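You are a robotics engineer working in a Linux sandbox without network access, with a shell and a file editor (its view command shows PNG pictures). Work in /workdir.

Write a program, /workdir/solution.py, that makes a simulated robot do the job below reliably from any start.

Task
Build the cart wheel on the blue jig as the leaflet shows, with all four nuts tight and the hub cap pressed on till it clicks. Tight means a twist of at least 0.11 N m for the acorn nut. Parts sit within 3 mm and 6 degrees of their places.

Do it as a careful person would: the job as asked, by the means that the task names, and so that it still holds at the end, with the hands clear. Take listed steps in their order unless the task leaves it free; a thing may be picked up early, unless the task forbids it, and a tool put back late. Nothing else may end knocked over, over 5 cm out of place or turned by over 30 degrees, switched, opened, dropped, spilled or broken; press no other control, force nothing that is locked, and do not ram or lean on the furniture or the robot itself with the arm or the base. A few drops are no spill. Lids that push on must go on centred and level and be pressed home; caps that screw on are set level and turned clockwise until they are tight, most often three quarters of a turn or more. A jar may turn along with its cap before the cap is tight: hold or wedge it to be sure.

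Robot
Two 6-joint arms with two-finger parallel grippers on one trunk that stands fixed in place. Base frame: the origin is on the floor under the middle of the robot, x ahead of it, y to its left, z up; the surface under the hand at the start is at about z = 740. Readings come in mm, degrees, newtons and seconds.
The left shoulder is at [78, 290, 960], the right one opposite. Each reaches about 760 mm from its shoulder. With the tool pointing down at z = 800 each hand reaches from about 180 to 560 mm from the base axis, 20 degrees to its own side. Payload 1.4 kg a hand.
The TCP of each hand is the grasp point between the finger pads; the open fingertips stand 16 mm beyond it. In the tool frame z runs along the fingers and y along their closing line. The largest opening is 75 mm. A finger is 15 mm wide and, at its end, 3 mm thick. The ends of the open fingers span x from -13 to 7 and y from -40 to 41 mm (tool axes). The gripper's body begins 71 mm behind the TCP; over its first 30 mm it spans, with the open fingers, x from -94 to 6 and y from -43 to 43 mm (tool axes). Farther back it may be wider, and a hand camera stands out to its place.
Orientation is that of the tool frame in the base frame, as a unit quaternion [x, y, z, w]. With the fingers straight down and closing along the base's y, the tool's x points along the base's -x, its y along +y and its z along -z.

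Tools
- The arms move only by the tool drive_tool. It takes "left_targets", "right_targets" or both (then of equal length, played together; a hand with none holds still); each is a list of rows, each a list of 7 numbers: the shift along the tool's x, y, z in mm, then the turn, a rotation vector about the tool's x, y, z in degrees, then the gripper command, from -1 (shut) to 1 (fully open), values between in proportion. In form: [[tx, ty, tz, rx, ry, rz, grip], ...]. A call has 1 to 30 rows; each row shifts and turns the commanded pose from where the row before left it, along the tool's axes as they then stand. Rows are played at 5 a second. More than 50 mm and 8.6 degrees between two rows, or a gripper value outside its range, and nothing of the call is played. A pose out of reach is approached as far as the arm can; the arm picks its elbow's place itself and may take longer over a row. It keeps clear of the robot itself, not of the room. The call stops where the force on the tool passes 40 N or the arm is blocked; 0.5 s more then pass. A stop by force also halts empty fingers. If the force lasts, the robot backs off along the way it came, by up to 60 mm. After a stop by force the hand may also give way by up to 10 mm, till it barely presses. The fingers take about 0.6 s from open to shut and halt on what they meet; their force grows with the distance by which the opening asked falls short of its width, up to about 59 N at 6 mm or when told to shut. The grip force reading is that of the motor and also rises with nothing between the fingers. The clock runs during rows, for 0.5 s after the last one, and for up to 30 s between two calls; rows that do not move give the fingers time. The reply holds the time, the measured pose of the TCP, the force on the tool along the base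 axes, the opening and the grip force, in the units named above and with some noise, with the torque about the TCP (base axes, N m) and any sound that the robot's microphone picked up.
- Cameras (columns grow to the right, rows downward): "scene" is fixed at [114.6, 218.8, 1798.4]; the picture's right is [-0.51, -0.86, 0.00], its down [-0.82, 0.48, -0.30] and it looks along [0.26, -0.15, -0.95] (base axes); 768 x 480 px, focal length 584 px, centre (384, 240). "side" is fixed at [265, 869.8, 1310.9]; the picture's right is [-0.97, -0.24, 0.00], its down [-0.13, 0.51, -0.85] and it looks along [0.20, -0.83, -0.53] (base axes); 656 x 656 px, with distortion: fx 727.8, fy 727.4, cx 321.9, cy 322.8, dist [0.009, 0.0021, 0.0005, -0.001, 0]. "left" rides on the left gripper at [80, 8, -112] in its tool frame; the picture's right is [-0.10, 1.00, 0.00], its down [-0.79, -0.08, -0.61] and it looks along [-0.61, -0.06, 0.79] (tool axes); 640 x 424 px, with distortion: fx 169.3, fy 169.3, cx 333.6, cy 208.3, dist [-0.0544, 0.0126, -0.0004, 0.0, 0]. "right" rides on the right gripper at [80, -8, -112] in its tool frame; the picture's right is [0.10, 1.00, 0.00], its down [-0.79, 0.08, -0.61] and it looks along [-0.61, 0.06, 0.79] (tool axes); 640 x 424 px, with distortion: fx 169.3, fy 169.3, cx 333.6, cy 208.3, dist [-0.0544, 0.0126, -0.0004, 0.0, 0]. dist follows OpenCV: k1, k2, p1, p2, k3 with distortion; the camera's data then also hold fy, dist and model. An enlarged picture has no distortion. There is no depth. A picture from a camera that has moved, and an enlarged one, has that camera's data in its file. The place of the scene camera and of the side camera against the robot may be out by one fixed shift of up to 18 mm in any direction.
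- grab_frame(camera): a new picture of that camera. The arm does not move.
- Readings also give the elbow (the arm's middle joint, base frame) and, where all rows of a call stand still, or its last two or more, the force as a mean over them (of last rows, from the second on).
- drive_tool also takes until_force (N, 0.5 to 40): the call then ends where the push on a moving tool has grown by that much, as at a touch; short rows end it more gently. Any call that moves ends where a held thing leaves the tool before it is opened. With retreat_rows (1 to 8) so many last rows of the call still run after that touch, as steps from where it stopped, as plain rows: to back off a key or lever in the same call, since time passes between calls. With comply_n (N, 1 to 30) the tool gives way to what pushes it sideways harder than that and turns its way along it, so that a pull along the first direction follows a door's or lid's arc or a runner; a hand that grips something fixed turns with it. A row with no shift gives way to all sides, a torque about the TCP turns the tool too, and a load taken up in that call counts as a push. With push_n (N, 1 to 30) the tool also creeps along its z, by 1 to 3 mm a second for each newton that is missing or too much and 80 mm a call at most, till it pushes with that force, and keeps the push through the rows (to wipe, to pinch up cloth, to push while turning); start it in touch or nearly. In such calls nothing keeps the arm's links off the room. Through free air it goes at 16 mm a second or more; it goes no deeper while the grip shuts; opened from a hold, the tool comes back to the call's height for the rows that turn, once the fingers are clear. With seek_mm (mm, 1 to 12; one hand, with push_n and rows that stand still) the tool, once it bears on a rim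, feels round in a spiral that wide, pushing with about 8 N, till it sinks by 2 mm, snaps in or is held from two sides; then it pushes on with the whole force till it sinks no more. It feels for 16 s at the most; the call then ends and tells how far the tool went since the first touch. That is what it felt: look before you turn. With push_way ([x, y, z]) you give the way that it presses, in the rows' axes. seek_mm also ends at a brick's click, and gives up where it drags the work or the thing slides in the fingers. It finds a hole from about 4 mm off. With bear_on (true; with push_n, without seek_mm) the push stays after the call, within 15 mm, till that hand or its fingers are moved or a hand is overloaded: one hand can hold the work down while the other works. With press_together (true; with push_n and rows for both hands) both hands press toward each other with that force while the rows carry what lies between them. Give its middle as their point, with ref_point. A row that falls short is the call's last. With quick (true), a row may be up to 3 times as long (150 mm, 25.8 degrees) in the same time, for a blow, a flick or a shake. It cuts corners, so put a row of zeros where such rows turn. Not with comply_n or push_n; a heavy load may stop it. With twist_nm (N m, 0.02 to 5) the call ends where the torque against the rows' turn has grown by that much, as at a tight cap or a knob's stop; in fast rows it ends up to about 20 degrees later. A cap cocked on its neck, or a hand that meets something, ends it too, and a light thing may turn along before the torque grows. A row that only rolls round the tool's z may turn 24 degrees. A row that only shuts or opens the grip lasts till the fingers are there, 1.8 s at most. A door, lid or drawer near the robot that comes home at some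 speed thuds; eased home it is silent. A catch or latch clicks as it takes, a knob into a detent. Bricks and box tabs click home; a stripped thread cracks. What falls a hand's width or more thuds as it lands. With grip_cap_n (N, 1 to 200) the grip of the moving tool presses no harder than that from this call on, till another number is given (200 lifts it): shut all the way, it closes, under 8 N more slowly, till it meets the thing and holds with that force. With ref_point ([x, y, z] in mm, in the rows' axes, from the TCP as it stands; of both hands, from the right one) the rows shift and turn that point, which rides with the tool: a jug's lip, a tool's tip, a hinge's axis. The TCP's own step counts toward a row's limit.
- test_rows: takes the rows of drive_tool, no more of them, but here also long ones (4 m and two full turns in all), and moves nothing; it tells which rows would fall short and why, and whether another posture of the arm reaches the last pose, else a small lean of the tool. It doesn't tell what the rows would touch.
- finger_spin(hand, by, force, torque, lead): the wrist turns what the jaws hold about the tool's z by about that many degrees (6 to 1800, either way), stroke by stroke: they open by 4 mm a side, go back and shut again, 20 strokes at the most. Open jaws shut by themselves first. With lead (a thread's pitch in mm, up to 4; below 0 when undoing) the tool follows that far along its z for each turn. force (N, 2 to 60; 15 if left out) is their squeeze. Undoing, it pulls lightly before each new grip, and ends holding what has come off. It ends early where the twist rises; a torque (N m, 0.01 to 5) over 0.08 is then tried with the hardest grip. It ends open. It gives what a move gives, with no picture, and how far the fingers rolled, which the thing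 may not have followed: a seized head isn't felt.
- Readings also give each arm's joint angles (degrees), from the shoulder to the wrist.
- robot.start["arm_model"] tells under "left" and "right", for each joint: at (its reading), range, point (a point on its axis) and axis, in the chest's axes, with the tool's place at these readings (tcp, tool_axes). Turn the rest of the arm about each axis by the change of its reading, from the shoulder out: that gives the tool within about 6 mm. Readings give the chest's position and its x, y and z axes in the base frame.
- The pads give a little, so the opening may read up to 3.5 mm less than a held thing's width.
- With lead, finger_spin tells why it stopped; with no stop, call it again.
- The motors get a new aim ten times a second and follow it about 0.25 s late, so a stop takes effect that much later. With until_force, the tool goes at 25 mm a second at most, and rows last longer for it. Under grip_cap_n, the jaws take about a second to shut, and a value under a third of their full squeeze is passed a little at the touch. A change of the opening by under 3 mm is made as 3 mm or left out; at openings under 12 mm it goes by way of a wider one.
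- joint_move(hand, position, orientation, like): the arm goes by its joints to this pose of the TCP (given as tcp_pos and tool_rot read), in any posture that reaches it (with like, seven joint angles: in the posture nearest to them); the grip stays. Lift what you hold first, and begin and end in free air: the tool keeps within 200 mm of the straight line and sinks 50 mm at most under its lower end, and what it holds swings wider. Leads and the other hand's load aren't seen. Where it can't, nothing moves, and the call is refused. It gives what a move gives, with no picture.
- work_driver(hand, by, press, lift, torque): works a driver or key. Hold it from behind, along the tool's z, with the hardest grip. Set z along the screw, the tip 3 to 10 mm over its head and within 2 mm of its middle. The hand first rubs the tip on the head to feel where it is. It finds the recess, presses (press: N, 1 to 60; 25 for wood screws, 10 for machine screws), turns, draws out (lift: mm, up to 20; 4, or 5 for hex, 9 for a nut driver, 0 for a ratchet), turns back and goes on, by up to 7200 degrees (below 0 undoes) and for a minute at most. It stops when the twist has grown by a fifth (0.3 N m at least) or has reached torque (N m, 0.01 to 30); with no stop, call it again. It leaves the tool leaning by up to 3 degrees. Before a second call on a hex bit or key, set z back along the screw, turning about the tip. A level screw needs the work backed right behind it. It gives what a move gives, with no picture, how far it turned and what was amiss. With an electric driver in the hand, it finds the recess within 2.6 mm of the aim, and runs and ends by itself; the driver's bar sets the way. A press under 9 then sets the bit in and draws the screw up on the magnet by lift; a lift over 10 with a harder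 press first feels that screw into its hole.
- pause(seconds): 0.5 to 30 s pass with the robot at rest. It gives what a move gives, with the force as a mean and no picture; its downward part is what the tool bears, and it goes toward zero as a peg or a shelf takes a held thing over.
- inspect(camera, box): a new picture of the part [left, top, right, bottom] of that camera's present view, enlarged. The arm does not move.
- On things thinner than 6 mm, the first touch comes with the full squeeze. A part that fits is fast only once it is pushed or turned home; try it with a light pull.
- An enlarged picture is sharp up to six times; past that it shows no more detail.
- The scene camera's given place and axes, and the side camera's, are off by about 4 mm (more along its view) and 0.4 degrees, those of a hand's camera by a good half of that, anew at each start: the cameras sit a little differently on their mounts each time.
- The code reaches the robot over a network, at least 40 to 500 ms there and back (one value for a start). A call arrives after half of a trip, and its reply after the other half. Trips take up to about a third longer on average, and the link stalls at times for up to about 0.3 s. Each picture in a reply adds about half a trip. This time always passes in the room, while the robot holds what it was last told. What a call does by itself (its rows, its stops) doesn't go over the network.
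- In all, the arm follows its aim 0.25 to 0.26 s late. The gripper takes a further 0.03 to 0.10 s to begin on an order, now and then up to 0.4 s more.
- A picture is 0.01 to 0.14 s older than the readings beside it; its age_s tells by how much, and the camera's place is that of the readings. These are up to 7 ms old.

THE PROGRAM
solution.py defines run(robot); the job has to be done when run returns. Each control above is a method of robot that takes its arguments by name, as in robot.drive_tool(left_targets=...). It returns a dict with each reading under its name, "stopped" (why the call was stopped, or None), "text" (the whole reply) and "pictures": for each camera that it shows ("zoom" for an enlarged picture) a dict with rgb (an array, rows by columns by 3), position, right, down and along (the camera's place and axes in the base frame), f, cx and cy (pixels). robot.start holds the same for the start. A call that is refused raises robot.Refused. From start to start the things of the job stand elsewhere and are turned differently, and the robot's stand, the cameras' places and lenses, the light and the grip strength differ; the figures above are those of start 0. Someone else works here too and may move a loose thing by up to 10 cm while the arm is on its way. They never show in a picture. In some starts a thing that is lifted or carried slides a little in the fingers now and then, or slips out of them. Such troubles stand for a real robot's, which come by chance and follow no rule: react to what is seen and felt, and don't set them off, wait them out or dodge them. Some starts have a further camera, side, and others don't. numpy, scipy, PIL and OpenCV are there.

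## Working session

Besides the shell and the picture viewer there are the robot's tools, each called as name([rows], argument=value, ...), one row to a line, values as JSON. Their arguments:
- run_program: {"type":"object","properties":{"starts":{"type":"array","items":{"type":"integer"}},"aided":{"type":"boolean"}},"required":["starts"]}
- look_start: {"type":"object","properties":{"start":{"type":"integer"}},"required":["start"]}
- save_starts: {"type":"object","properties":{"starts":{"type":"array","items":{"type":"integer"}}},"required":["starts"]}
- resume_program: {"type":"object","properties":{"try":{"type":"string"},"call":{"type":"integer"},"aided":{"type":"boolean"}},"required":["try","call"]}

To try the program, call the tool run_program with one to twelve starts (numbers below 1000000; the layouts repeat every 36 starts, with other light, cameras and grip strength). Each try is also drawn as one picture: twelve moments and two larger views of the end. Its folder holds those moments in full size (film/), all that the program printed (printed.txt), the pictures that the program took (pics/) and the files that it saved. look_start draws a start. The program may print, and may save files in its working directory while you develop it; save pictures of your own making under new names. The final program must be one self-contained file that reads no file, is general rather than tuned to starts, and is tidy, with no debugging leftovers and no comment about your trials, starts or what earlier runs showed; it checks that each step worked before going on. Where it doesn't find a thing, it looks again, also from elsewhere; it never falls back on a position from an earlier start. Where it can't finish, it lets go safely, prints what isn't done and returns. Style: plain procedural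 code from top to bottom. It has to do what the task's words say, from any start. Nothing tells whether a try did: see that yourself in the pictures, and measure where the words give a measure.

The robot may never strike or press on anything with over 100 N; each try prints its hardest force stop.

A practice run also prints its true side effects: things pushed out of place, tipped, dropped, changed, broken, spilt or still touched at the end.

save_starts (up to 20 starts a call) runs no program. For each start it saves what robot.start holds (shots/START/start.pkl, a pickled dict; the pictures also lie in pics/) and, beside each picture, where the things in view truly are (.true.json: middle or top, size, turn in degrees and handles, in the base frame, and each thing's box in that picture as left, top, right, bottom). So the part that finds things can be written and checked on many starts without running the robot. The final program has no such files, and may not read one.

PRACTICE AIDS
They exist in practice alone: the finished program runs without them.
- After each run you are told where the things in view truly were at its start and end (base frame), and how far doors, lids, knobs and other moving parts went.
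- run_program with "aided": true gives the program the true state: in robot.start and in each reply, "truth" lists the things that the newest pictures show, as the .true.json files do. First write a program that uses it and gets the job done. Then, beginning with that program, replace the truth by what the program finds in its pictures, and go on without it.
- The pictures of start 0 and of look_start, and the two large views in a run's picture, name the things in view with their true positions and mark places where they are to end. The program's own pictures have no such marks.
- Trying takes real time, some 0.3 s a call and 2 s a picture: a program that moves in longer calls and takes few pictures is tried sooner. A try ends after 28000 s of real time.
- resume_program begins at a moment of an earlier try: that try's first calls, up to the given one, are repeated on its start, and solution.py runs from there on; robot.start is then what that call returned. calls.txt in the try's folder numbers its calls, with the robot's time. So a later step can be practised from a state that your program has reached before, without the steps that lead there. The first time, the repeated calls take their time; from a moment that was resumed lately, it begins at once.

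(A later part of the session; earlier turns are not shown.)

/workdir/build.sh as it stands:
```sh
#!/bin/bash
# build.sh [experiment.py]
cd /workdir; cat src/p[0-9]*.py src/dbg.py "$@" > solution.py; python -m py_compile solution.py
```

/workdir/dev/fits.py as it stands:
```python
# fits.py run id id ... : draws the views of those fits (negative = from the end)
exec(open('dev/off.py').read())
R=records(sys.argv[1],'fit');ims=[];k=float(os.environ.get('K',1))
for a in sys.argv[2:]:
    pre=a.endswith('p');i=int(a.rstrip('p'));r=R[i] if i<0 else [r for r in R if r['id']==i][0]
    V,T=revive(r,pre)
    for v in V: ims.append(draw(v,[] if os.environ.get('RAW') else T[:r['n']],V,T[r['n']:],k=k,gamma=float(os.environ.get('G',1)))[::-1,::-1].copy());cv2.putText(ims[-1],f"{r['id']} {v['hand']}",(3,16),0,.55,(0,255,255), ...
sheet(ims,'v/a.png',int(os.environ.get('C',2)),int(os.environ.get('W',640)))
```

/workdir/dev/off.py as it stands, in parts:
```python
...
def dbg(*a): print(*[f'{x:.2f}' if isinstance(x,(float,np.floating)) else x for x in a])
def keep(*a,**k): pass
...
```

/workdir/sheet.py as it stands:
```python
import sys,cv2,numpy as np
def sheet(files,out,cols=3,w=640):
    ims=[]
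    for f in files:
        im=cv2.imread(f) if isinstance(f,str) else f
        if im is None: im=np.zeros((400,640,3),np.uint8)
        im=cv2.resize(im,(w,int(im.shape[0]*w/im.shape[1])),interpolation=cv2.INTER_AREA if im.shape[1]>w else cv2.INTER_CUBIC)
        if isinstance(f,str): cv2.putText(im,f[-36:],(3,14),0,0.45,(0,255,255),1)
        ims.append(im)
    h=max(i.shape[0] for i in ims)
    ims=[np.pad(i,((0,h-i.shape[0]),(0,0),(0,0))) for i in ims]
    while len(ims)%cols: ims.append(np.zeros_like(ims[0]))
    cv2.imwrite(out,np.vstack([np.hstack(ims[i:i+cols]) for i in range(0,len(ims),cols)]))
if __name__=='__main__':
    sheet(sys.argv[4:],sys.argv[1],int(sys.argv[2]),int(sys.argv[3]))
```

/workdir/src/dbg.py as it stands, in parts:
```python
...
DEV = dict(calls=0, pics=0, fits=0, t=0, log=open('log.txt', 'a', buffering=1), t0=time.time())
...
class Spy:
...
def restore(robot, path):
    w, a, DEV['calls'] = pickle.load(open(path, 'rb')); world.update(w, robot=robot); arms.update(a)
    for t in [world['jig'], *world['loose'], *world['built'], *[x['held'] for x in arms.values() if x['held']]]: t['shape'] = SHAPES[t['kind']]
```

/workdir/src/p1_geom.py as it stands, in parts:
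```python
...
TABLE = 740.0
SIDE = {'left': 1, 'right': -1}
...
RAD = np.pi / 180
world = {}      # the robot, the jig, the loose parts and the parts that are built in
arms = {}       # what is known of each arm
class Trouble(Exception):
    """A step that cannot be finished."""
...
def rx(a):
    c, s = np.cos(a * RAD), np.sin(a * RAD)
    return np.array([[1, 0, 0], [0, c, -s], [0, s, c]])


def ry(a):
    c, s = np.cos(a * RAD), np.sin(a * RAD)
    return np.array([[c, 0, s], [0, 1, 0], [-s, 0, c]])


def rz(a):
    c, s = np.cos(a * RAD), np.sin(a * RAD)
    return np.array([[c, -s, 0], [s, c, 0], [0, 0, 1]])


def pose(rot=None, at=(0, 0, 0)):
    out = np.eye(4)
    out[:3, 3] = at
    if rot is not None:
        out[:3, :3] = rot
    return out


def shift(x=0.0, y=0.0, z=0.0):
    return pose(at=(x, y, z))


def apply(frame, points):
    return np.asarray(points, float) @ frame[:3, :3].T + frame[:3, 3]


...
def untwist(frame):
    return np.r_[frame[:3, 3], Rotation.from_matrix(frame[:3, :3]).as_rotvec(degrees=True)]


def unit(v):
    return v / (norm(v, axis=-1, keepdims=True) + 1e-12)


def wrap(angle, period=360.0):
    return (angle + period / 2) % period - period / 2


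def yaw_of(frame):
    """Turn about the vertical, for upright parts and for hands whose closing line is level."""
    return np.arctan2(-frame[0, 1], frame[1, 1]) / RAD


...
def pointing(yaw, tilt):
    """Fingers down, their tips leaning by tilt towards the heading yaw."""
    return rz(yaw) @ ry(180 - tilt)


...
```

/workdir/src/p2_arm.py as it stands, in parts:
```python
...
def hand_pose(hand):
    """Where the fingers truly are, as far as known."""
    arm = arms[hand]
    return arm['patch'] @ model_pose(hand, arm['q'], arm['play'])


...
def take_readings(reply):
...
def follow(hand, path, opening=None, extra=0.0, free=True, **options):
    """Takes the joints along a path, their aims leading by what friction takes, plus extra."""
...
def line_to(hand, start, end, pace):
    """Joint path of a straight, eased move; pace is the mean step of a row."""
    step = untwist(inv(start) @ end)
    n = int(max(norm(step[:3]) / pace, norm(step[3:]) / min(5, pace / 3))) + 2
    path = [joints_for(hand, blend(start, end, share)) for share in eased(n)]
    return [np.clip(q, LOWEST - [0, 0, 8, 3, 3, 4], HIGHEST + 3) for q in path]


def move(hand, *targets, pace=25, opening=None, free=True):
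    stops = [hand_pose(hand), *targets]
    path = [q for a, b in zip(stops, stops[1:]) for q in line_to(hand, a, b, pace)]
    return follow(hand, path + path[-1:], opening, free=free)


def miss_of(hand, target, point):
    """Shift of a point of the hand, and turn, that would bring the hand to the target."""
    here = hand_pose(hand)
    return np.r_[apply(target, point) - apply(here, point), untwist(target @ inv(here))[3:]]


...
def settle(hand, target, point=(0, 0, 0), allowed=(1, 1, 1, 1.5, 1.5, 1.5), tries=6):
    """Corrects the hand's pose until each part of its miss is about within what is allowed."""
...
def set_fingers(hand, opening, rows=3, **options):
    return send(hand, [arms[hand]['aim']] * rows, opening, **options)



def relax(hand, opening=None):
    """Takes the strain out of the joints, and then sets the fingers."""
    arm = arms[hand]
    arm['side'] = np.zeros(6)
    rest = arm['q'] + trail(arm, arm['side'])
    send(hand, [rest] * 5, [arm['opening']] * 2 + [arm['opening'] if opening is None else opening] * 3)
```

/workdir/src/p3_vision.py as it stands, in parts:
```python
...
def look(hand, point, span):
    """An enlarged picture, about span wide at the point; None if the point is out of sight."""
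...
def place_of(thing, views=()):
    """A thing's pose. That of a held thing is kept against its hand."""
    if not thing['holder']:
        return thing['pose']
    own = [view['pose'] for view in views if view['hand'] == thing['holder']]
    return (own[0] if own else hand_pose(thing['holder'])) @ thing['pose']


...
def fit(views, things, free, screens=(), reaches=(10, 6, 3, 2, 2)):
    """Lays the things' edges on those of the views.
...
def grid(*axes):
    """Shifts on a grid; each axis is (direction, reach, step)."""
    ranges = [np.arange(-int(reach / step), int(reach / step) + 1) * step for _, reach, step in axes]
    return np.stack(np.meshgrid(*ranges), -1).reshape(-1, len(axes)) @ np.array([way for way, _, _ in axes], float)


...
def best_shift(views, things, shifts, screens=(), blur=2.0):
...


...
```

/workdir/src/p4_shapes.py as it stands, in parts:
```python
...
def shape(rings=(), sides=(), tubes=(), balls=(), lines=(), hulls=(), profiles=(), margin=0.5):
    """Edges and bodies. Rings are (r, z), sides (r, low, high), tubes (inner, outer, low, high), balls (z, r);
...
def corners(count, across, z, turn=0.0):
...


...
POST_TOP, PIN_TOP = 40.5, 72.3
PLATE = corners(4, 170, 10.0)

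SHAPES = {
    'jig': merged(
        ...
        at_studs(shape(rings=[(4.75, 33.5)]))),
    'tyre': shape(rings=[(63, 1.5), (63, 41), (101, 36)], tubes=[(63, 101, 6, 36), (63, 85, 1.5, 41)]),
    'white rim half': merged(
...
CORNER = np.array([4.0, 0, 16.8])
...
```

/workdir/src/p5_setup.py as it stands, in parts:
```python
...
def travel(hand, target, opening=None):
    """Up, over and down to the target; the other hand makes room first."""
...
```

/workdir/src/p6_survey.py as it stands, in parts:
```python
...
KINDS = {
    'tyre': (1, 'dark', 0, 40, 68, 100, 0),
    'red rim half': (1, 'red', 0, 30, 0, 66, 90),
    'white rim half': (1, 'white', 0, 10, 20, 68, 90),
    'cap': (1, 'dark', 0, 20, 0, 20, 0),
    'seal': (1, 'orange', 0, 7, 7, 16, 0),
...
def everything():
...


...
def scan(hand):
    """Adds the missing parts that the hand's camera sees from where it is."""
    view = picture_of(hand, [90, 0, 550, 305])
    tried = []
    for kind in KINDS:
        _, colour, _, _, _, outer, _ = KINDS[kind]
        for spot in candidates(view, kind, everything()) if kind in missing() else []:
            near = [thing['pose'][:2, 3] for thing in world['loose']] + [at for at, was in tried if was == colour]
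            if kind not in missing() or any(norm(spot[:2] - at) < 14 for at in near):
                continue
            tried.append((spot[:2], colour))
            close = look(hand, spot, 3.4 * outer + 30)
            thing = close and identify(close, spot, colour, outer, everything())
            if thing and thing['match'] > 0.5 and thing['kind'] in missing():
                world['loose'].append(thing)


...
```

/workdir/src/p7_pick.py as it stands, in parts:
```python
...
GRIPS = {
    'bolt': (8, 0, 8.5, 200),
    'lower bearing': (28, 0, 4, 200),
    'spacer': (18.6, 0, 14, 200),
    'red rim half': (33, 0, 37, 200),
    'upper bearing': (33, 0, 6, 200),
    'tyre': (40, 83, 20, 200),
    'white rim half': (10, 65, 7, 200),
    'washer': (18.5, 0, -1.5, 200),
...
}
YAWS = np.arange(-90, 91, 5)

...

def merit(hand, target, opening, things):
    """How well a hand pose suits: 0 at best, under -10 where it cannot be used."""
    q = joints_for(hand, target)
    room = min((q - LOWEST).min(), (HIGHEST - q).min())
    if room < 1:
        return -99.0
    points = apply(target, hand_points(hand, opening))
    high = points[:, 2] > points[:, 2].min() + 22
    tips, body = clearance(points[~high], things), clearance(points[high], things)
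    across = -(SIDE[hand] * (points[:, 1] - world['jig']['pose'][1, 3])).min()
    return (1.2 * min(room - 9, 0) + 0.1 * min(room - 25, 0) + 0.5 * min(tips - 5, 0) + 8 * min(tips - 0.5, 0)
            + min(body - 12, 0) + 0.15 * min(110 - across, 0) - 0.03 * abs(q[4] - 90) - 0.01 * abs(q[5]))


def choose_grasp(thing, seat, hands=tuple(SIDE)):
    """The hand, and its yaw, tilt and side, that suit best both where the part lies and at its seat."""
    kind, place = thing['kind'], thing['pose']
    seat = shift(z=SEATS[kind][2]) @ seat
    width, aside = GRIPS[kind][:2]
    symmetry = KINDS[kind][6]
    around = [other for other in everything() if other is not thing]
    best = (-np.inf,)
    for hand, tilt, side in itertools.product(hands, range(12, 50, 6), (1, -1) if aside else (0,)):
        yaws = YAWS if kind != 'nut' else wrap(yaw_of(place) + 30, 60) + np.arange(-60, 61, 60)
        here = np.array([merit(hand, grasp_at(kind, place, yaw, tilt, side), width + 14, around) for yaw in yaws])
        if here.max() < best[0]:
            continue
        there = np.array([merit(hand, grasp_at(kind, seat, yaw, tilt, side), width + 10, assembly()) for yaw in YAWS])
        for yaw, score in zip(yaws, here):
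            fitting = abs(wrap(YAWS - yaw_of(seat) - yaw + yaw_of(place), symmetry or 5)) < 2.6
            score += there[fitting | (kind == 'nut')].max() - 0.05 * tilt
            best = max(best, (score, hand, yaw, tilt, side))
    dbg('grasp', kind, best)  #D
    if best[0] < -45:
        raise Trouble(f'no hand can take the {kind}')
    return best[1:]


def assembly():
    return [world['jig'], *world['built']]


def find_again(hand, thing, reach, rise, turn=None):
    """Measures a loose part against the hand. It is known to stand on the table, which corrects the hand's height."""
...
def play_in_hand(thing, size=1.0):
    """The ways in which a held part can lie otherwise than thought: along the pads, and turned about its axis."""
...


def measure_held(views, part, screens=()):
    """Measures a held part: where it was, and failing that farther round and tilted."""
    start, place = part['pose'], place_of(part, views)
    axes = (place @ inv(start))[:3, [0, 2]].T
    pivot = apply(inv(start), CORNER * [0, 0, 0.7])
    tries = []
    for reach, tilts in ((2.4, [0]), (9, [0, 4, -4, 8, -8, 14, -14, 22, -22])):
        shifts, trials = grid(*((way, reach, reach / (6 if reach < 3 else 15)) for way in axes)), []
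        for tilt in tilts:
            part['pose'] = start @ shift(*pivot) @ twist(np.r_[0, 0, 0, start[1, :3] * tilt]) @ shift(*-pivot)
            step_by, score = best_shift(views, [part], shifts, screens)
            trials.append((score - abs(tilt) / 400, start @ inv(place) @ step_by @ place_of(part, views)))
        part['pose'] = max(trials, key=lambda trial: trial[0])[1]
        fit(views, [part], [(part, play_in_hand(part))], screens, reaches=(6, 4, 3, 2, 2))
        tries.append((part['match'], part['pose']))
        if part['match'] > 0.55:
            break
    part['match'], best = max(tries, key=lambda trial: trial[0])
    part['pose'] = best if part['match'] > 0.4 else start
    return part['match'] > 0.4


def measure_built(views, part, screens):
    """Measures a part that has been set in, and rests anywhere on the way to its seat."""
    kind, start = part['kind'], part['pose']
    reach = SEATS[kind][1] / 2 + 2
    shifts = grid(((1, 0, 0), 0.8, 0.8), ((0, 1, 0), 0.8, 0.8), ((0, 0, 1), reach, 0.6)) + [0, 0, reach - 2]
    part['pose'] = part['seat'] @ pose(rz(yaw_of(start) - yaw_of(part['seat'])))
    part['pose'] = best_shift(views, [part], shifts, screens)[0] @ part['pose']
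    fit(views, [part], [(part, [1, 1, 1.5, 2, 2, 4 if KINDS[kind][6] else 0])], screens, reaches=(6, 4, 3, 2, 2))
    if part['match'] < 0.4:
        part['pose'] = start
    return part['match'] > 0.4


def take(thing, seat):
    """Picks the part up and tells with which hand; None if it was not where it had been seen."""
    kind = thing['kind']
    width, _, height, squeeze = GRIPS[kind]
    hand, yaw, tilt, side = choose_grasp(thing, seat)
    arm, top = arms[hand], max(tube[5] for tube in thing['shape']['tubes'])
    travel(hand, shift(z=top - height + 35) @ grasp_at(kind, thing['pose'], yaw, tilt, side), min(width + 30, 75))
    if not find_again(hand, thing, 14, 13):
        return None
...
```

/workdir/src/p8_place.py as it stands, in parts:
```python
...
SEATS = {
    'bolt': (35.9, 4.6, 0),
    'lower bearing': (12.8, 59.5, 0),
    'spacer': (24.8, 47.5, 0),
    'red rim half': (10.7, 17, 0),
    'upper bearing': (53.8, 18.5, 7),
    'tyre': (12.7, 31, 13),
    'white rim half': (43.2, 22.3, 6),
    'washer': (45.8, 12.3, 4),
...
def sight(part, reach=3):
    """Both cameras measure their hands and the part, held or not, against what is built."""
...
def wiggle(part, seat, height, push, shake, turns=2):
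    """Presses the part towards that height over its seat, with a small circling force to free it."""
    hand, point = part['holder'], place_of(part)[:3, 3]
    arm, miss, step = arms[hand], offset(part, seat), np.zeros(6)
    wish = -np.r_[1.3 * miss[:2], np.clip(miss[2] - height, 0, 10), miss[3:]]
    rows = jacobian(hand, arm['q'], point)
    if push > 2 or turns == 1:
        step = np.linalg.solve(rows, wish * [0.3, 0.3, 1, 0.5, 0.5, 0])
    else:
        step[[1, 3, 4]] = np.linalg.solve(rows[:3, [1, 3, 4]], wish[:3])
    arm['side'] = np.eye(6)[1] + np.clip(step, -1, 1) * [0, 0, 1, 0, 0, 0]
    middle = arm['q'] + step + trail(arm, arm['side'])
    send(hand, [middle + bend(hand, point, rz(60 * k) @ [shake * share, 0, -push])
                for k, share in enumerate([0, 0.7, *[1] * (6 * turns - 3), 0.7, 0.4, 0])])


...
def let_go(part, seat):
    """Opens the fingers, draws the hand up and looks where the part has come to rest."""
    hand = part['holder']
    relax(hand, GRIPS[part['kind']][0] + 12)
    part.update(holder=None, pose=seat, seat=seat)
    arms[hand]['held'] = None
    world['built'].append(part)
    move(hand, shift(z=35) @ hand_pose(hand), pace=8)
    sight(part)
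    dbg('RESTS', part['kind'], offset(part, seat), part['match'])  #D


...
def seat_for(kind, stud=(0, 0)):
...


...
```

View /workdir/v/a.png

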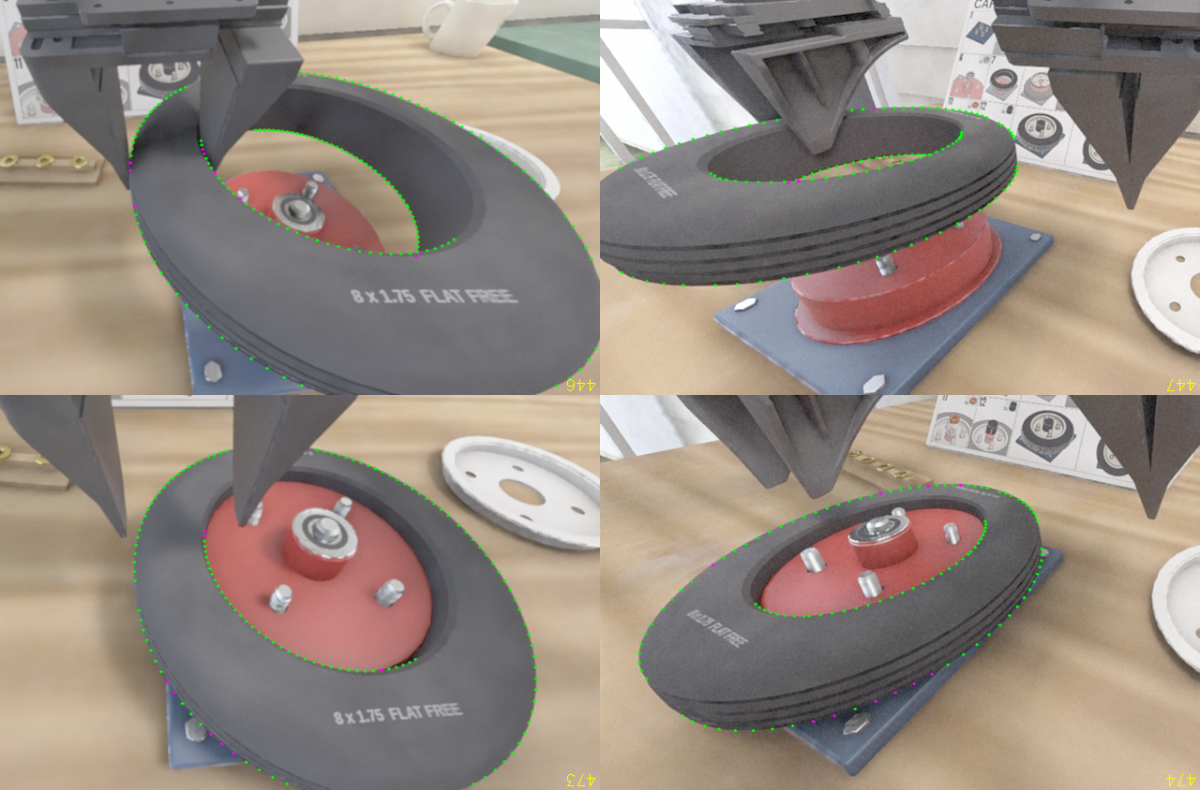

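```bash
cd /workdir && python - <<'E'
p='src/p4_shapes.py'; s=open(p).read()
s=s.replace("""    'tyre': shape(rings=[(63, 1.5), (63, 41), (101, 36)], tubes=[(63, 101, 6, 36), (63, 85, 1.5, 41)]),""",
"""    'tyre': shape(profiles=[SHOULDER + [(r, 42 - z) for r, z in SHOULDER[::-1]]],
                  tubes=[(63, 101, 10, 32), (63, 91, 2.8, 39.2), (65.3, 72, 1, 41)]),""")
s=s.replace("PLATE = corners(4, 170, 10.0)\n","PLATE = corners(4, 170, 10.0)\nSHOULDER = [(101.3, 32.2), (98.9, 34.9), (92, 39.9), (65.1, 41.5), (62.9, 39.2)]\n")
open(p,'w').write(s)

p='src/p7_pick.py'; s=open(p).read()
s=s.replace("'white rim half': (10, 65, 7, 200),","'white rim half': (9, 58.8, 5.1, 200),")
old=s[s.index("YAWS = np"):s.index("def merit")]
new='''# The white half is pinched aslant, so that the outer finger bears on both its flange and the foot of its wall.
SLANTS = {'white rim half': 36}
YAWS = np.arange(-90, 91, 5)


def grasp_at(kind, place, yaw, tilt, side, above=0, spare=0):
    """The hand's pose at that height over its hold on a part, with the fingers open by spare more than its width."""
    _, aside, height, _ = GRIPS[kind]
    slant = SLANTS.get(kind, 0)
    corner = [-3, side * (aside + above * np.tan(slant * RAD)), height + above + spare / 2 * np.sin(slant * RAD)]
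    return pose(rz(yaw) @ rx(-side * slant) @ pointing(0, tilt), place[:3, 3] + rz(yaw) @ corner) @ shift(*-CORNER)


'''
s=s.replace(old,new)
s=s.replace("range(12, 50, 6), (1, -1) if aside else (0,)):","range(0 if kind in SLANTS else 12, 50, 6), (1, -1) if aside else (0,)):")
s=s.replace("merit(hand, grasp_at(kind, place, yaw, tilt, side), width + 14, around)","merit(hand, grasp_at(kind, place, yaw, tilt, side, 0, 14), width + 14, around)")
s=s.replace("merit(hand, grasp_at(kind, seat, yaw, tilt, side), width + 10, assembly())","merit(hand, grasp_at(kind, seat, yaw, tilt, side, 0, 10), width + 10, assembly())")
old=s[s.index("def take("):]
new='''def close_on(hand, kind, target):
    """Shuts the fingers. Where they stand aslant, the hand sinks meanwhile, so that the lower one stays low."""
    width, _, _, squeeze = GRIPS[kind]
    if kind in SLANTS:
        path = line_to(hand, hand_pose(hand), shift(z=-3) @ target, 2)
        follow(hand, path, np.linspace(arms[hand]['opening'], width + 4, len(path)), free=False)
    set_fingers(hand, 0, 5, grip_cap_n=squeeze)


def take(thing, seat):
    """Picks the part up and tells with which hand; None if it was not where it had been seen."""
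    kind = thing['kind']
    width, _, height, squeeze = GRIPS[kind]
    hand, *way = choose_grasp(thing, seat)
    arm, top = arms[hand], max(tube[5] for tube in thing['shape']['tubes'])
    travel(hand, grasp_at(kind, thing['pose'], *way, top - height + 35), min(width + 30, 75))
    if not find_again(hand, thing, 14, 13):
        return None
    _, *way = choose_grasp(thing, seat, (hand,))
    for above, reach, allowed in ((top - height + 8, 6, 2.5), (4, 3, 1.2)):
        target = grasp_at(kind, thing['pose'], *way, above, 16)
        move(hand, target, pace=10, opening=width + 16)
        settle(hand, target, CORNER, (allowed, allowed, 2, 2, 2, 2), 3)
        if not find_again(hand, thing, reach, reach, 5):
            return None
    target = grasp_at(kind, thing['pose'], *way, 0, 16)
    settle(hand, target, CORNER, (1.2, 1.2, 0.7, 1.5, 1.5, 1.5))
    dbg('at grasp', miss_of(hand, target, CORNER))  #D
    target = grasp_at(kind, thing['pose'], *way)
    close_on(hand, kind, target)
    dbg('closed', arm['width'], miss_of(hand, target, CORNER), arm['force'])  #D
    world['loose'] = [other for other in world['loose'] if other is not thing]
    held = inv(hand_pose(hand)) @ thing['pose']
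    held[1, 3] = (inv(target) @ thing['pose'])[1, 3]
    thing.update(holder=hand, pose=held)
    arm['held'] = thing
    move(hand, shift(z=25) @ hand_pose(hand), pace=8)
    view = look(hand, place_of(thing)[:3, 3], 2.4 * KINDS[kind][5] + 30)
    before = thing['pose']  #D
    measure_held([view], thing)
    dbg('in hand', arm['width'], thing['match'], thing['count'], untwist(inv(before) @ thing['pose']))  #D
    return hand
'''
s=s.replace(old,new)
old=s[s.index("def measure_held"):s.index("def measure_built")]
new='''def measure_held(views, part, screens=()):
    """Measures a held part: where it was, and failing that farther round and turned between the pads."""
    start, place = part['pose'], place_of(part, views)
    axes = (place @ inv(start))[:3, [0, 2]].T
    pivot = shift(*CORNER * [0, 0, 0.7])
    turns = [ry(tilt) for tilt in (0, 4, -4, 8, -8, 14, -14, 22, -22)]
    if GRIPS[part['kind']][1]:
        turns = [rx(roll) @ ry(tilt) for roll in np.arange(-12, 13, 2) for tilt in (0, 3, -3)]
    tries = []
    for reach, turns in ((2.4, [np.eye(3)]), (9, turns)):
        shifts, trials = grid(*((way, reach, reach / (6 if reach < 3 else 15)) for way in axes)), []
        for turn in turns:
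            part['pose'] = pivot @ pose(turn) @ inv(pivot) @ start
            step_by, score = best_shift(views, [part], shifts, screens)
            trials.append((score - norm(turn - np.eye(3)) / 10, start @ inv(place) @ step_by @ place_of(part, views)))
        part['pose'] = max(trials, key=lambda trial: trial[0])[1]
        fit(views, [part], [(part, play_in_hand(part))], screens, reaches=(8, 6, 4, 3, 2, 2))
        tries.append((part['match'], part['pose']))
        if part['match'] > 0.6:
            break
    part['match'], best = max(tries, key=lambda trial: trial[0])
    part['pose'] = best if part['match'] > 0.45 else start
    return part['match'] > 0.45


'''
s=s.replace(old,new)
open(p,'w').write(s)
p='src/p8_place.py'; s=open(p).read()
s=s.replace("'tyre': (12.7, 31, 13),","'tyre': (13.2, 29, 13),").replace("'white rim half': (43.2, 22.3, 6),","'white rim half': (43.2, 22.3, 11),")
s=s.replace('''    relax(hand, GRIPS[part['kind']][0] + 12)
''','''    away = unit((hand_pose(hand)[:3, 3] - seat[:3, 3]) * [1, 1, 0]) * np.tan(SLANTS.get(part['kind'], 0) * RAD)
    relax(hand, GRIPS[part['kind']][0] + 12)
''').replace("move(hand, shift(z=35) @ hand_pose(hand), pace=8)\n    sight(part)\n    dbg('RESTS'","move(hand, shift(*35 * away[:2], 35) @ hand_pose(hand), pace=8)\n    sight(part)\n    dbg('RESTS'")
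open(p,'w').write(s)
p='src/p2_arm.py'; s=open(p).read()
s=s.replace("""np.zeros(6)
            break
    return reply""","""np.zeros(6)
            if 'left the tool' in reply['stopped']:
                raise Trouble('slipped')
            break
    return reply""")
open(p,'w').write(s)
E
python - <<'E'
exec(open('dev/off.py').read())
for side in (1,-1):
    g=grasp_at('white rim half',np.eye(4),0,0,side);print(g[:3,2],apply(g,[[0,4.5,16.8],[0,-4.5,16.8]]))
E
./st 11 020_start8/state_9
```

```text
[ 0.   -0.59 -0.81] [[ 1.   62.44  2.45]
 [ 1.   55.16  7.75]]
[ 0.    0.59 -0.81] [[  1.   -55.16   7.75]
 [  1.   -62.44   2.45]]
call 474
```

resume_program(try="020_start8", call=474)

```text
start 8: the program ran to its end; ended at 731 s after 34 calls; force stops 0; side effects: none; picture: runs/021_start8/film.png
truly, at the start (base frame, mm): 
truly, at the end (base frame, mm): red rim half middle [510.0, 25.0, 778.0], turned -89.0 degrees; white rim half middle [596.0, -221.0, 748.0], turned -83.0 degrees; ribbed cart tire middle [510.0, 26.0, 776.0], turned -88.0 degrees; flanged bearing middle [510.0, 25.0, 801.0], turned -39.0 degrees; orange dust seal middle [355.0, -344.0, 744.0], turned -58.0 degrees; rim bolt middle [538.0, 53.0, 788.0], turned -31.0 degrees; yellow zinc washer middle [654.0, 331.0, 758.0], turned -98.0 degrees; rim bolt middle [482.0, 53.0, 788.0], turned -87.0 degrees; yellow zinc washer middle [648.0, 290.0, 758.0], turned -98.0 degrees; rim bolt middle [539.0, -3.0, 788.0], turned -90.0 degrees; yellow zinc washer middle [642.0, 248.0, 758.0], turned -98.0 degrees; rim bolt middle [482.0, -3.0, 788.0], turned -90.0 degrees; yellow zinc washer middle [636.0, 206.0, 758.0], turned -98.0 degrees; acorn nut middle [411.0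, -379.0, 751.0], turned 7.0 degrees; acorn nut middle [567.0, -431.0, 751.0], turned 38.0 degrees; acorn nut middle [445.0, -372.0, 751.0], turned 30.0 degrees
```

```bash
cd /workdir && W=210 ./lg | tail -70
```

```text
[474|0s] STEP 9 ('white rim half',)
[474|0s] grasp white rim half ((-5.746462365269344), 'right', (-40), 6, -1)
[476|620s] find_again white rim half 0.83 300 [-4.05 -3.26 -10.9 -0.28 0.85 -0.86]
[476|620s] grasp white rim half ((-5.590790330223928), 'right', (90), 6, 1)
[479|634s] find_again failed 0.24
[482|640s] identify [591.14 -241.79 750.] [('white rim half', 0.9, 236)]
[482|640s] grasp white rim half ((-43.24827521703093), 'right', (-85), 0, -1)
[484|648s] find_again white rim half 0.81 291 [-4.7 -1.15 -5.49 -0.62 0.46 -0.31]
[484|648s] grasp white rim half ((-5.5906751736187), 'right', (90), 6, 1)
[488|664s] find_again failed 0.25
[491|670s] identify [591.72 -239.89 750.] [('white rim half', 0.9, 236)]
[491|670s] grasp white rim half ((-44.573395258994786), 'right', (-85), 0, -1)
[493|678s] find_again white rim half 0.81 290 [-4.43 -1.13 -5.3 -0.67 0.45 -0.19]
[493|678s] grasp white rim half ((-5.591015227939878), 'right', (90), 6, 1)
[496|694s] find_again failed 0.23
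[499|700s] identify [591.26 -240.56 750.] [('white rim half', 0.88, 238)]
[499|700s] grasp white rim half ((-43.89831568516178), 'right', (-85), 0, -1)
[501|708s] find_again white rim half 0.81 291 [-4.8 -0.85 -5.27 -0.5 0.48 -0.36]
[501|708s] grasp white rim half ((-5.59089775332622), 'right', (90), 6, 1)
[505|724s] find_again failed 0.20
[508|730s] identify [591.47 -240.67 750.] [('white rim half', 0.88, 238)]
[508|730s] TROUBLE the white rim half could not be taken
```

```bash
cd /workdir && python - <<'E'
p='src/p7_pick.py'; s=open(p).read()
old=s[s.index("def choose_grasp"):s.index("def assembly")]
new='''def choose_grasp(thing, seat, like=None):
    """The hand, and its yaw, tilt and side, that suit best both where the part lies and at its seat."""
    kind, place = thing['kind'], thing['pose']
    seat = shift(z=SEATS[kind][2]) @ seat
    width, aside = GRIPS[kind][:2]
    symmetry = KINDS[kind][6]
    around = [other for other in everything() if other is not thing]
    yaws = YAWS if kind != 'nut' else wrap(yaw_of(place) + 30, 60) + np.arange(-60, 61, 60)
    ways = list(itertools.product(SIDE, range(0 if kind in SLANTS else 12, 50, 6), (1, -1) if aside else (0,)))
    if like:
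        yaws = yaws[abs(yaws - like[1]) <= max(15, abs(yaws - like[1]).min())]
        ways = [way for way in ways if way[0] == like[0] and abs(way[1] - like[2]) < 7 and way[2] == like[3]]
    best = (-np.inf,)
    for hand, tilt, side in ways:
        here = np.array([merit(hand, grasp_at(kind, place, yaw, tilt, side, 0, 14), width + 14, around) for yaw in yaws])
        if here.max() < best[0]:
            continue
        there = np.array([merit(hand, grasp_at(kind, seat, yaw, tilt, side, 0, 10), width + 10, assembly()) for yaw in YAWS])
        for yaw, score in zip(yaws, here):
            fitting = abs(wrap(YAWS - yaw_of(seat) - yaw + yaw_of(place), symmetry or 5)) < 2.6
            score += there[fitting | (kind == 'nut')].max() - 0.05 * tilt
            best = max(best, (score, hand, yaw, tilt, side))
    dbg('grasp', kind, best)  #D
    if best[0] < -45:
        raise Trouble(f'no hand can take the {kind}')
    return best[1:]


'''
s=s.replace(old,new).replace("choose_grasp(thing, seat, (hand,))","choose_grasp(thing, seat, (hand, *way))")
open(p,'w').write(s)
p='src/p6_survey.py'; s=open(p).read()
s=s.replace("""                world['loose'].append(thing)
""","""                thing['pose'][2, 3] = TABLE + KINDS[thing['kind']][2]
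                world['loose'].append(thing)
""")
open(p,'w').write(s)
E
./st 11 020_start8/state_9
```

```text
call 474
```

resume_program(try="020_start8", call=474)

```text
start 8: the program ran to its end; ended at 646 s after 20 calls; force stops 0; side effects: none; picture: runs/022_start8/film.png
truly, at the start (base frame, mm): 
truly, at the end (base frame, mm): red rim half middle [510.0, 25.0, 778.0], turned -89.0 degrees; white rim half middle [590.0, -214.0, 748.0], turned -85.0 degrees; ribbed cart tire middle [510.0, 26.0, 776.0], turned -88.0 degrees; flanged bearing middle [510.0, 25.0, 801.0], turned -39.0 degrees; orange dust seal middle [355.0, -344.0, 744.0], turned -58.0 degrees; rim bolt middle [538.0, 53.0, 788.0], turned -31.0 degrees; yellow zinc washer middle [654.0, 331.0, 758.0], turned -98.0 degrees; rim bolt middle [482.0, 53.0, 788.0], turned -87.0 degrees; yellow zinc washer middle [648.0, 290.0, 758.0], turned -98.0 degrees; rim bolt middle [539.0, -3.0, 788.0], turned -90.0 degrees; yellow zinc washer middle [642.0, 248.0, 758.0], turned -98.0 degrees; rim bolt middle [482.0, -3.0, 788.0], turned -90.0 degrees; yellow zinc washer middle [636.0, 206.0, 758.0], turned -98.0 degrees; acorn nut middle [411.0, -379.0, 751.0], turned 7.0 degrees; acorn nut middle [567.0, -431.0, 751.0], turned 38.0 degrees; acorn nut middle [445.0, -372.0, 751.0], turned 30.0 degrees
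```

```bash
cd /workdir && W=210 ./lg | tail -70
```

```text
[474|0s] STEP 9 ('white rim half',)
[474|0s] grasp white rim half ((-5.746462365269344), 'right', (-40), 6, -1)
[476|620s] find_again white rim half 0.83 300 [-4.16 -3.22 -10.79 -0.31 0.84 -0.86]
[476|620s] grasp white rim half ((-5.603293646269261), 'right', (-40), 6, -1)
[480|627s] find_again white rim half 0.76 285 [0.41 3.3 0.13 -0.49 0.31 0.25]
[482|629s] find_again white rim half 0.74 282 [-0.31 0.18 -0.47 -0.54 0.31 -0.17]
[488|636s] at grasp [-2.5 1.84 -1.36 0.59 0.84 0.44]
[490|640s] closed 7.40 [-0.6 -1.36 -2.66 -0.1 -0.14 -0.82] [-4.9 0.3 4.]
[492|641s] in hand 7.40 0.69 261 [2.26 -2.74 -1.95 -0.09 2.22 -3.75]
[494|646s] >> stopped in row 5 (right hand): the held thing left the tool; the commanded pose is now the measured one
[494|646s] TROUBLE slipped
```

```bash
cd /workdir && W=700 python dev/fits.py 022_start8 3 4p 4 && python - <<'E'
import cv2,glob,numpy as np
a=cv2.imread('v/a.png');fs=sorted(glob.glob('runs/022_start8/film/*.png'));print(fs)
b=cv2.imread(fs[-1]);print(b.shape);h,w=b.shape[:2]
b=cv2.resize(b[int(h*.35):int(h*.85),int(w*.1):int(w*.6)],(700,a.shape[0]//2));a[a.shape[0]//2:,700:]=b[:a.shape[0]-a.shape[0]//2];cv2.imwrite('v/a.png',a)
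E
tail -n 8 runs/022_start8/calls.txt | cut -c1-300
```

```text
['runs/022_start8/film/00_614s.png', 'runs/022_start8/film/01_614s.png', 'runs/022_start8/film/02_614s.png', 'runs/022_start8/film/03_614s.png', 'runs/022_start8/film/04_614s.png', 'runs/022_start8/film/05_614s.png', 'runs/022_start8/film/06_646s.png', 'runs/022_start8/film/07_646s.png', 'runs/022_start8/film/08_646s.png', 'runs/022_start8/film/09_646s.png', 'runs/022_start8/film/10_646s.png', 'runs/022_start8/film/11_646s.png']
(400, 640, 3)
487 634.7 s drive_tool
488 635.8 s drive_tool
489 637.6 s drive_tool
490 639.5 s drive_tool
491 641.4 s drive_tool
492 641.6 s inspect
493 644.6 s drive_tool
494 646.4 s drive_tool
```

View /workdir/v/a.png

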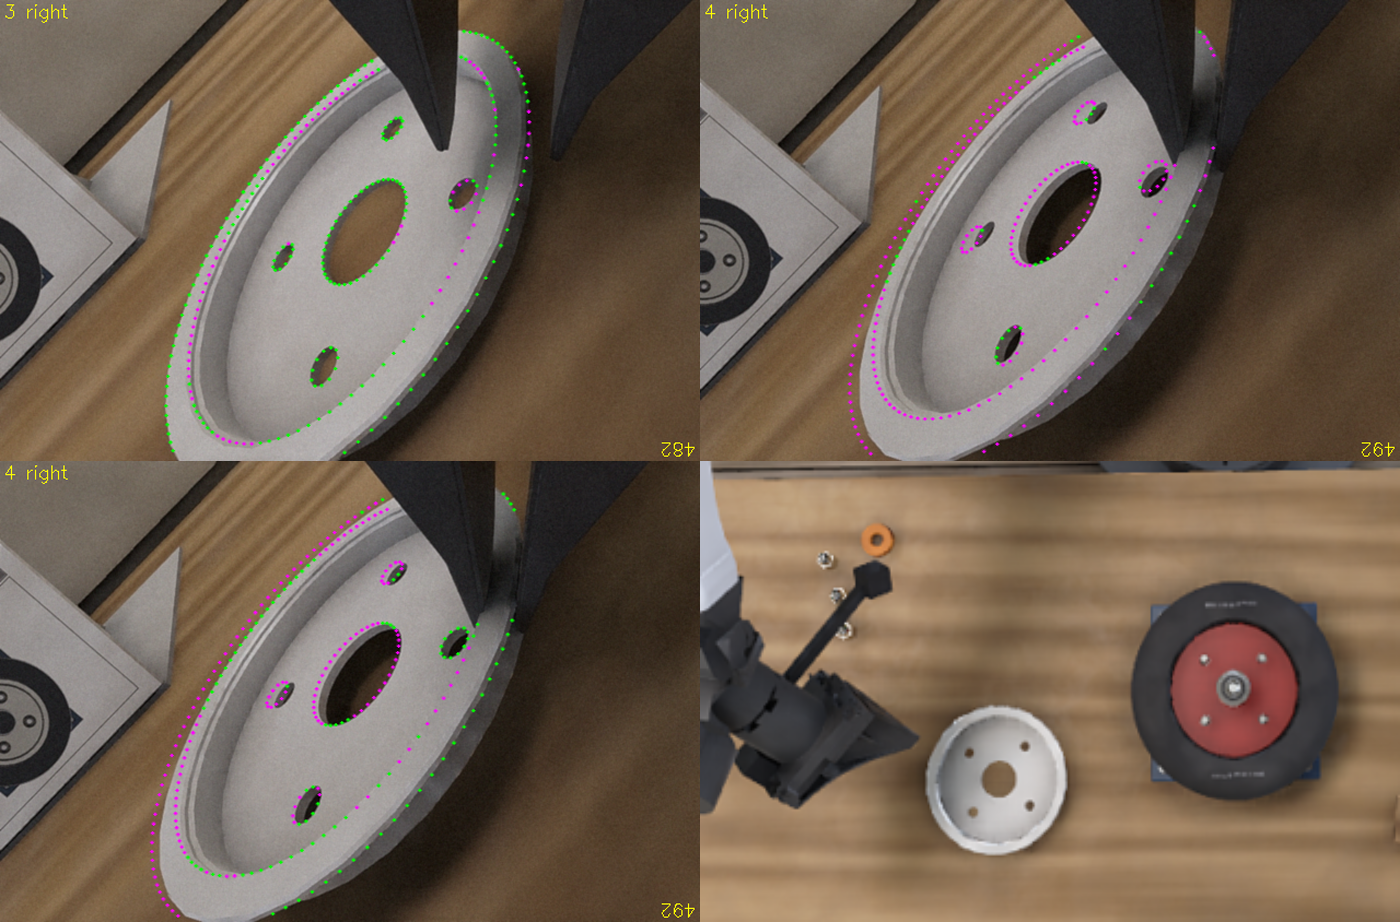

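```bash
cd /workdir && cat > dev/e12.py <<'E'
def run(robot):
    restore(Spy(robot),'/workdir/runs/020_start8/state_9.pkl')
    kind='white rim half'
    for slant,height,aside in ((36,5.1,58.8),(42,5.0,59.0),(30,4.5,58.6)):
        SLANTS[kind]=slant;GRIPS[kind]=(9,aside,height,200)
        part=[t for t in world['loose'] if t['kind']==kind][0];place=part['pose']
        hand=take(part,seat_for(kind));arm=arms[hand];p0=part['pose'].copy()
        try:
            for k in range(8):
                if k in (3,5): move(hand,shift(z=20)@hand_pose(hand),pace=8)
                else: take_readings(world['robot'].pause(seconds=2))
                v=look(hand,place_of(part)[:3,3],200);measure_held([v],part)
                dbg(slant,k,arm['width'],DEV['reply'][hand+'_grasp_force'],arm['force'],part['match'],untwist(part['pose']@inv(p0))[3:],apply(part['pose']@inv(p0),[0,0,10])-[0,0,10],DEV['fits'])
            move(hand,shift(z=TABLE-2-place_of(part)[2,3])@hand_pose(hand),pace=8,free=False)
            relax(hand,25)
        except Trouble as e: dbg('TROUBLE',e);set_fingers(hand,30)
        move(hand,shift(-15,-20,40)@hand_pose(hand))
        arm['held']=None;part.update(holder=None,pose=place);world['loose'].append(part)
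        find_again(hand,part,25,8)
E
./build.sh dev/e12.py
```

```text
(no output)
```

resume_program(try="020_start8", call=474)

```text
start 8: the program ran to its end; ended at 779 s after 104 calls; force stops 0; side effects: none; picture: runs/023_start8/film.png
truly, at the start (base frame, mm): 
truly, at the end (base frame, mm): red rim half middle [510.0, 25.0, 778.0], turned -89.0 degrees; white rim half middle [591.0, -225.0, 748.0], turned -84.0 degrees; ribbed cart tire middle [510.0, 26.0, 776.0], turned -88.0 degrees; flanged bearing middle [510.0, 25.0, 801.0], turned -39.0 degrees; orange dust seal middle [355.0, -344.0, 744.0], turned -58.0 degrees; rim bolt middle [538.0, 53.0, 788.0], turned -31.0 degrees; yellow zinc washer middle [654.0, 331.0, 758.0], turned -98.0 degrees; rim bolt middle [482.0, 53.0, 788.0], turned -87.0 degrees; yellow zinc washer middle [648.0, 290.0, 758.0], turned -98.0 degrees; rim bolt middle [539.0, -3.0, 788.0], turned -90.0 degrees; yellow zinc washer middle [642.0, 248.0, 758.0], turned -98.0 degrees; rim bolt middle [482.0, -3.0, 788.0], turned -90.0 degrees; yellow zinc washer middle [636.0, 206.0, 758.0], turned -98.0 degrees; acorn nut middle [411.0, -379.0, 751.0], turned 7.0 degrees; acorn nut middle [567.0, -431.0, 751.0], turned 38.0 degrees; acorn nut middle [445.0, -372.0, 751.0], turned 30.0 degrees
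```

```bash
cd /workdir && W=210 ./lg | grep -v find_again | tail -70
```

```text
[474|0s] grasp white rim half ((-5.746462365269344), 'right', (-40), 6, -1)
[476|620s] grasp white rim half ((-5.603294129684695), 'right', (-40), 6, -1)
[488|636s] at grasp [-1.05 0.85 -0.72 0.14 0.74 0.28]
[490|640s] closed 7.00 [-4.91 0.05 -3.12 0.63 0.9 -0.6] [-4. 0.1 3.9]
[492|642s] in hand 7.00 0.57 262 [6.19 -5.9 -2.96 -0.15 2.16 0.45]
[494|645s] 36 0 7.00 57.20 [1.6 0.1 -5.] 0.57 [0.09 -0. 0.09] [-0.04 0.01 0.12] 7
[496|648s] 36 1 7.00 57.10 [1.7 -1.1 -3.] 0.56 [0.13 0.19 -0.18] [-0.44 0. 0.2] 9
[498|652s] 36 2 7.00 56.90 [2.1 -1.1 -5.1] 0.57 [0.18 0.21 -0.16] [-0.44 0.01 0.2] 11
[500|654s] 36 3 7.00 56.80 [0.3 -0.4 -4.1] 0.55 [0.24 0.08 -0.04] [-0.29 0.01 0.24] 13
[502|658s] 36 4 7.00 56.90 [0. 0.3 -4.5] 0.56 [-0.11 -0.26 0.07] [0.41 -0.69 0.54] 15
[504|660s] 36 5 7.00 57.40 [-0.3 -0.5 -4.7] 0.58 [0.18 -1.4 1.59] [2.51 -0.47 0.24] 17
[506|663s] 36 6 7.00 57.60 [0.2 -0.6 -4.7] 0.70 [1.36 -4.48 5.99] [8.21 1.19 -0.2] 18
[508|666s] 36 7 7.00 57.40 [0.7 0.6 -3.2] 0.72 [1.57 -4.52 6.06] [8.35 1.26 -0.38] 19
[512|672s] grasp white rim half ((-8.439181080632835), 'right', (90), 0, 1)
[515|684s] grasp white rim half ((-8.475710632915577), 'right', (90), 0, 1)
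[526|698s] at grasp [0.02 -0.63 -0.5 -0.33 0.22 -0.65]
[528|702s] closed 7.40 [-7.68 -0.24 -2.42 0.12 1.6 0.6] [-3.6 -1.1 3.2]
[530|704s] in hand 7.40 0.75 256 [3.13 7.47 -5.95 1.15 -1.69 5.57]
[532|708s] 42 0 7.40 57.50 [2.2 -0.5 -4.8] 0.73 [-0.17 0.08 -0.02] [0.14 -0.03 -0.57] 26
[534|711s] 42 1 7.40 57.10 [2.8 0.5 -4.4] 0.76 [-0.22 0.01 -0.06] [0.37 -0.02 -0.73] 27
[536|714s] 42 2 7.40 57.20 [2.6 0.4 -5.6] 0.76 [-0.23 0.02 -0.06] [0.34 -0. -0.68] 28
[538|716s] 42 3 7.40 56.40 [2.9 -0.4 -4.8] 0.76 [-0.31 0.03 -0.01] [0.35 -0.02 -0.85] 29
[540|719s] 42 4 7.40 57.30 [2.3 0.8 -4.4] 0.75 [-0.32 0.07 0.02] [0.21 -0.06 -0.72] 30
[542|721s] 42 5 7.40 56.70 [-0.4 -0.2 -3.8] 0.76 [-0.31 0.13 0.08] [0.11 -0. -0.7] 31
[544|724s] 42 6 7.40 56.80 [0.4 -0.9 -4.9] 0.78 [-0.33 0.15 0.12] [0.06 0. -0.7] 32
[546|727s] 42 7 7.40 56.70 [0.2 0.4 -4.6] 0.77 [-0.33 0.13 0.11] [0.05 -0.01 -0.59] 33
[550|733s] grasp white rim half ((-5.30256643465534), 'right', (-35), 0, -1)
[553|745s] grasp white rim half ((-7.3645318542220215), 'right', (-25), 6, -1)
[564|759s] at grasp [0.75 1.72 -0.57 1.75 -0.53 0.09]
[566|762s] closed 8.00 [-2.27 -1.39 -2.61 -0.56 0.88 -0.61] [-2.1 -0.7 2.5]
[568|764s] in hand 7.80 0.71 259 [2.45 -2.45 -6.29 -4.42 3.57 -1.98]
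[570|768s] 30 0 7.80 57.30 [1. 1.4 -3.8] 0.70 [0.07 0.05 0.02] [0.02 -0. 0.05] 40
[572|771s] 30 1 7.80 56.70 [0.4 0.3 -3.4] 0.72 [0.13 0.14 0.01] [-0.04 0. 0.11] 41
[574|774s] 30 2 7.80 56.80 [2.2 0. -5.] 0.70 [0.21 0.16 -0.03] [-0.04 0.01 0.04] 42
[575|776s] >> stopped in row 5 (right hand): the held thing left the tool; the commanded pose is now the measured one
[575|776s] TROUBLE slipped
```

```bash
cd /workdir && cat > dev/e12.py <<'E'
def run(robot):
    restore(Spy(robot),'/workdir/runs/020_start8/state_9.pkl')
    kind='white rim half'
    for slant,height,aside,sq in ((33,4.5,58.6,200),(36,5.1,58.8,30),(40,5.0,59.0,200),(36,5.1,58.8,200)):
        SLANTS[kind]=slant;GRIPS[kind]=(9,aside,height,sq)
        part=[t for t in world['loose'] if t['kind']==kind][0];place=part['pose']
        hand=take(part,seat_for(kind));arm=arms[hand];p0=part['pose'].copy()
        try:
            for k in range(10):
                v=look(hand,apply(hand_pose(hand),(0,0,10)),60);keep('grip',[v])
                dbg(slant,k,arm['width'],DEV['reply'][hand+'_grasp_force'],arm['force'],v['n'],[(t['centre'],t['tilt']) for t in DEV['truth'] if t['name']==kind],hand_pose(hand)[:3,3])
                move(hand,shift(z=20*(-1)**k)@hand_pose(hand),pace=8)
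            move(hand,shift(z=TABLE-2-place_of(part)[2,3])@hand_pose(hand),pace=8,free=False)
            relax(hand,25)
        except Trouble as e:
            dbg('TROUBLE',e,arm['width']);v=look(hand,apply(hand_pose(hand),(0,0,10)),200);set_fingers(hand,30)
        away=unit((hand_pose(hand)[:3, 3] - place[:3, 3]) * [1, 1, 0])
        move(hand,shift(*25*away[:2],40)@hand_pose(hand))
        arm['held']=None;part.update(holder=None,pose=place);world['loose'].append(part)
        find_again(hand,part,25,8)
E
sed -i 's/^YAWS = np.arange(-90, 91, 5)/YAWS = np.arange(-75, 76, 5)/' src/p7_pick.py; ./build.sh dev/e12.py
```

```text
(no output)
```

resume_program(try="020_start8", call=474, aided=true)

```text
start 8: the program crashed; ended at 676 s after 47 calls; force stops 0; side effects: none; picture: runs/024_start8/film.png
truly, at the start (base frame, mm): 
truly, at the end (base frame, mm): red rim half middle [510.0, 25.0, 778.0], turned -89.0 degrees; white rim half middle [576.0, -205.0, 748.0], turned -83.0 degrees; ribbed cart tire middle [510.0, 26.0, 776.0], turned -88.0 degrees; flanged bearing middle [510.0, 25.0, 801.0], turned -39.0 degrees; orange dust seal middle [355.0, -344.0, 744.0], turned -58.0 degrees; rim bolt middle [538.0, 53.0, 788.0], turned -31.0 degrees; yellow zinc washer middle [654.0, 331.0, 758.0], turned -98.0 degrees; rim bolt middle [482.0, 53.0, 788.0], turned -87.0 degrees; yellow zinc washer middle [648.0, 290.0, 758.0], turned -98.0 degrees; rim bolt middle [539.0, -3.0, 788.0], turned -90.0 degrees; yellow zinc washer middle [642.0, 248.0, 758.0], turned -98.0 degrees; rim bolt middle [482.0, -3.0, 788.0], turned -90.0 degrees; yellow zinc washer middle [636.0, 206.0, 758.0], turned -98.0 degrees; acorn nut middle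 [411.0, -379.0, 751.0], turned 7.0 degrees; acorn nut middle [567.0, -431.0, 751.0], turned 38.0 degrees; acorn nut middle [445.0, -372.0, 751.0], turned 30.0 degrees
Traceback (most recent call last):
  File "solution.py", line 1529, in run
    hand=take(part,seat_for(kind));arm=arms[hand];p0=part['pose'].copy()
                                       ~~~~^^^^^^
KeyError: None
```

```bash
cd /workdir && W=210 ./lg | grep -v find_again | tail -70
```

```text
[474|0s] grasp white rim half ((-7.823049186145579), 'right', (-45), 0, -1)
[476|620s] grasp white rim half ((-5.65589398394798), 'right', (-45), 0, -1)
[491|640s] at grasp [-0.92 0.64 -0.92 0.47 0.43 0.08]
[493|643s] closed 8.00 [-4.97 -1.28 -1.81 -0.05 1.68 -0.69] [-4.1 1.8 2.3]
[495|645s] in hand 8.00 0.63 263 [6.45 -3.71 -5.54 -0.59 0.56 -3.91]
[496|645s] 33 0 8.00 57.60 [1. -1.3 -4.1] 5 [([599.0, -220.0, 765.0], 1)] [543.29 -284.96 779.35]
[498|648s] 33 1 8.00 57.00 [-0.2 -1. -5.2] 6 [([593.0, -219.0, 779.0], 2)] [538.41 -284.15 794.53]
[500|650s] 33 2 8.00 56.30 [-0.4 -0.7 0.7] 7 [([589.0, -218.0, 756.0], 3)] [534.18 -283.64 771.29]
[502|652s] 33 3 8.00 56.90 [0.5 -0.2 -3.9] 8 [([584.0, -216.0, 770.0], 4)] [530.21 -281.53 786.55]
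[504|654s] 33 4 8.00 56.90 [0. -1.1 0.8] 9 [([583.0, -214.0, 752.0], 4)] [529.23 -280.1 767.49]
[506|656s] 33 5 8.00 57.30 [1.3 -0.3 -3.6] 10 [([581.0, -213.0, 768.0], 4)] [527.63 -279.48 785.06]
[508|658s] 33 6 8.00 57.00 [-0.8 0. 2.3] 11 [([579.0, -211.0, 751.0], 3)] [525.64 -278.06 767.07]
[510|660s] 33 7 7.90 56.90 [1.6 -0.7 -3.8] 12 [([574.0, -210.0, 767.0], 4)] [521.7 -276.4 783.02]
[512|662s] 33 8 7.90 57.00 [-0.1 -1.1 2.8] 13 [([576.0, -208.0, 751.0], 3)] [524.05 -275.37 766.5]
[514|664s] 33 9 7.90 57.00 [0. -0.4 -3.7] 14 [([573.0, -207.0, 765.0], 4)] [521.41 -274.54 782.61]
[519|670s] grasp white rim half ((-5.501014191137227), 'right', (-45), 6, -1)
  File "solution.py", line 1529, in run
    hand=take(part,seat_for(kind));arm=arms[hand];p0=part['pose'].copy()
                                       ~~~~^^^^^^
KeyError: None
```

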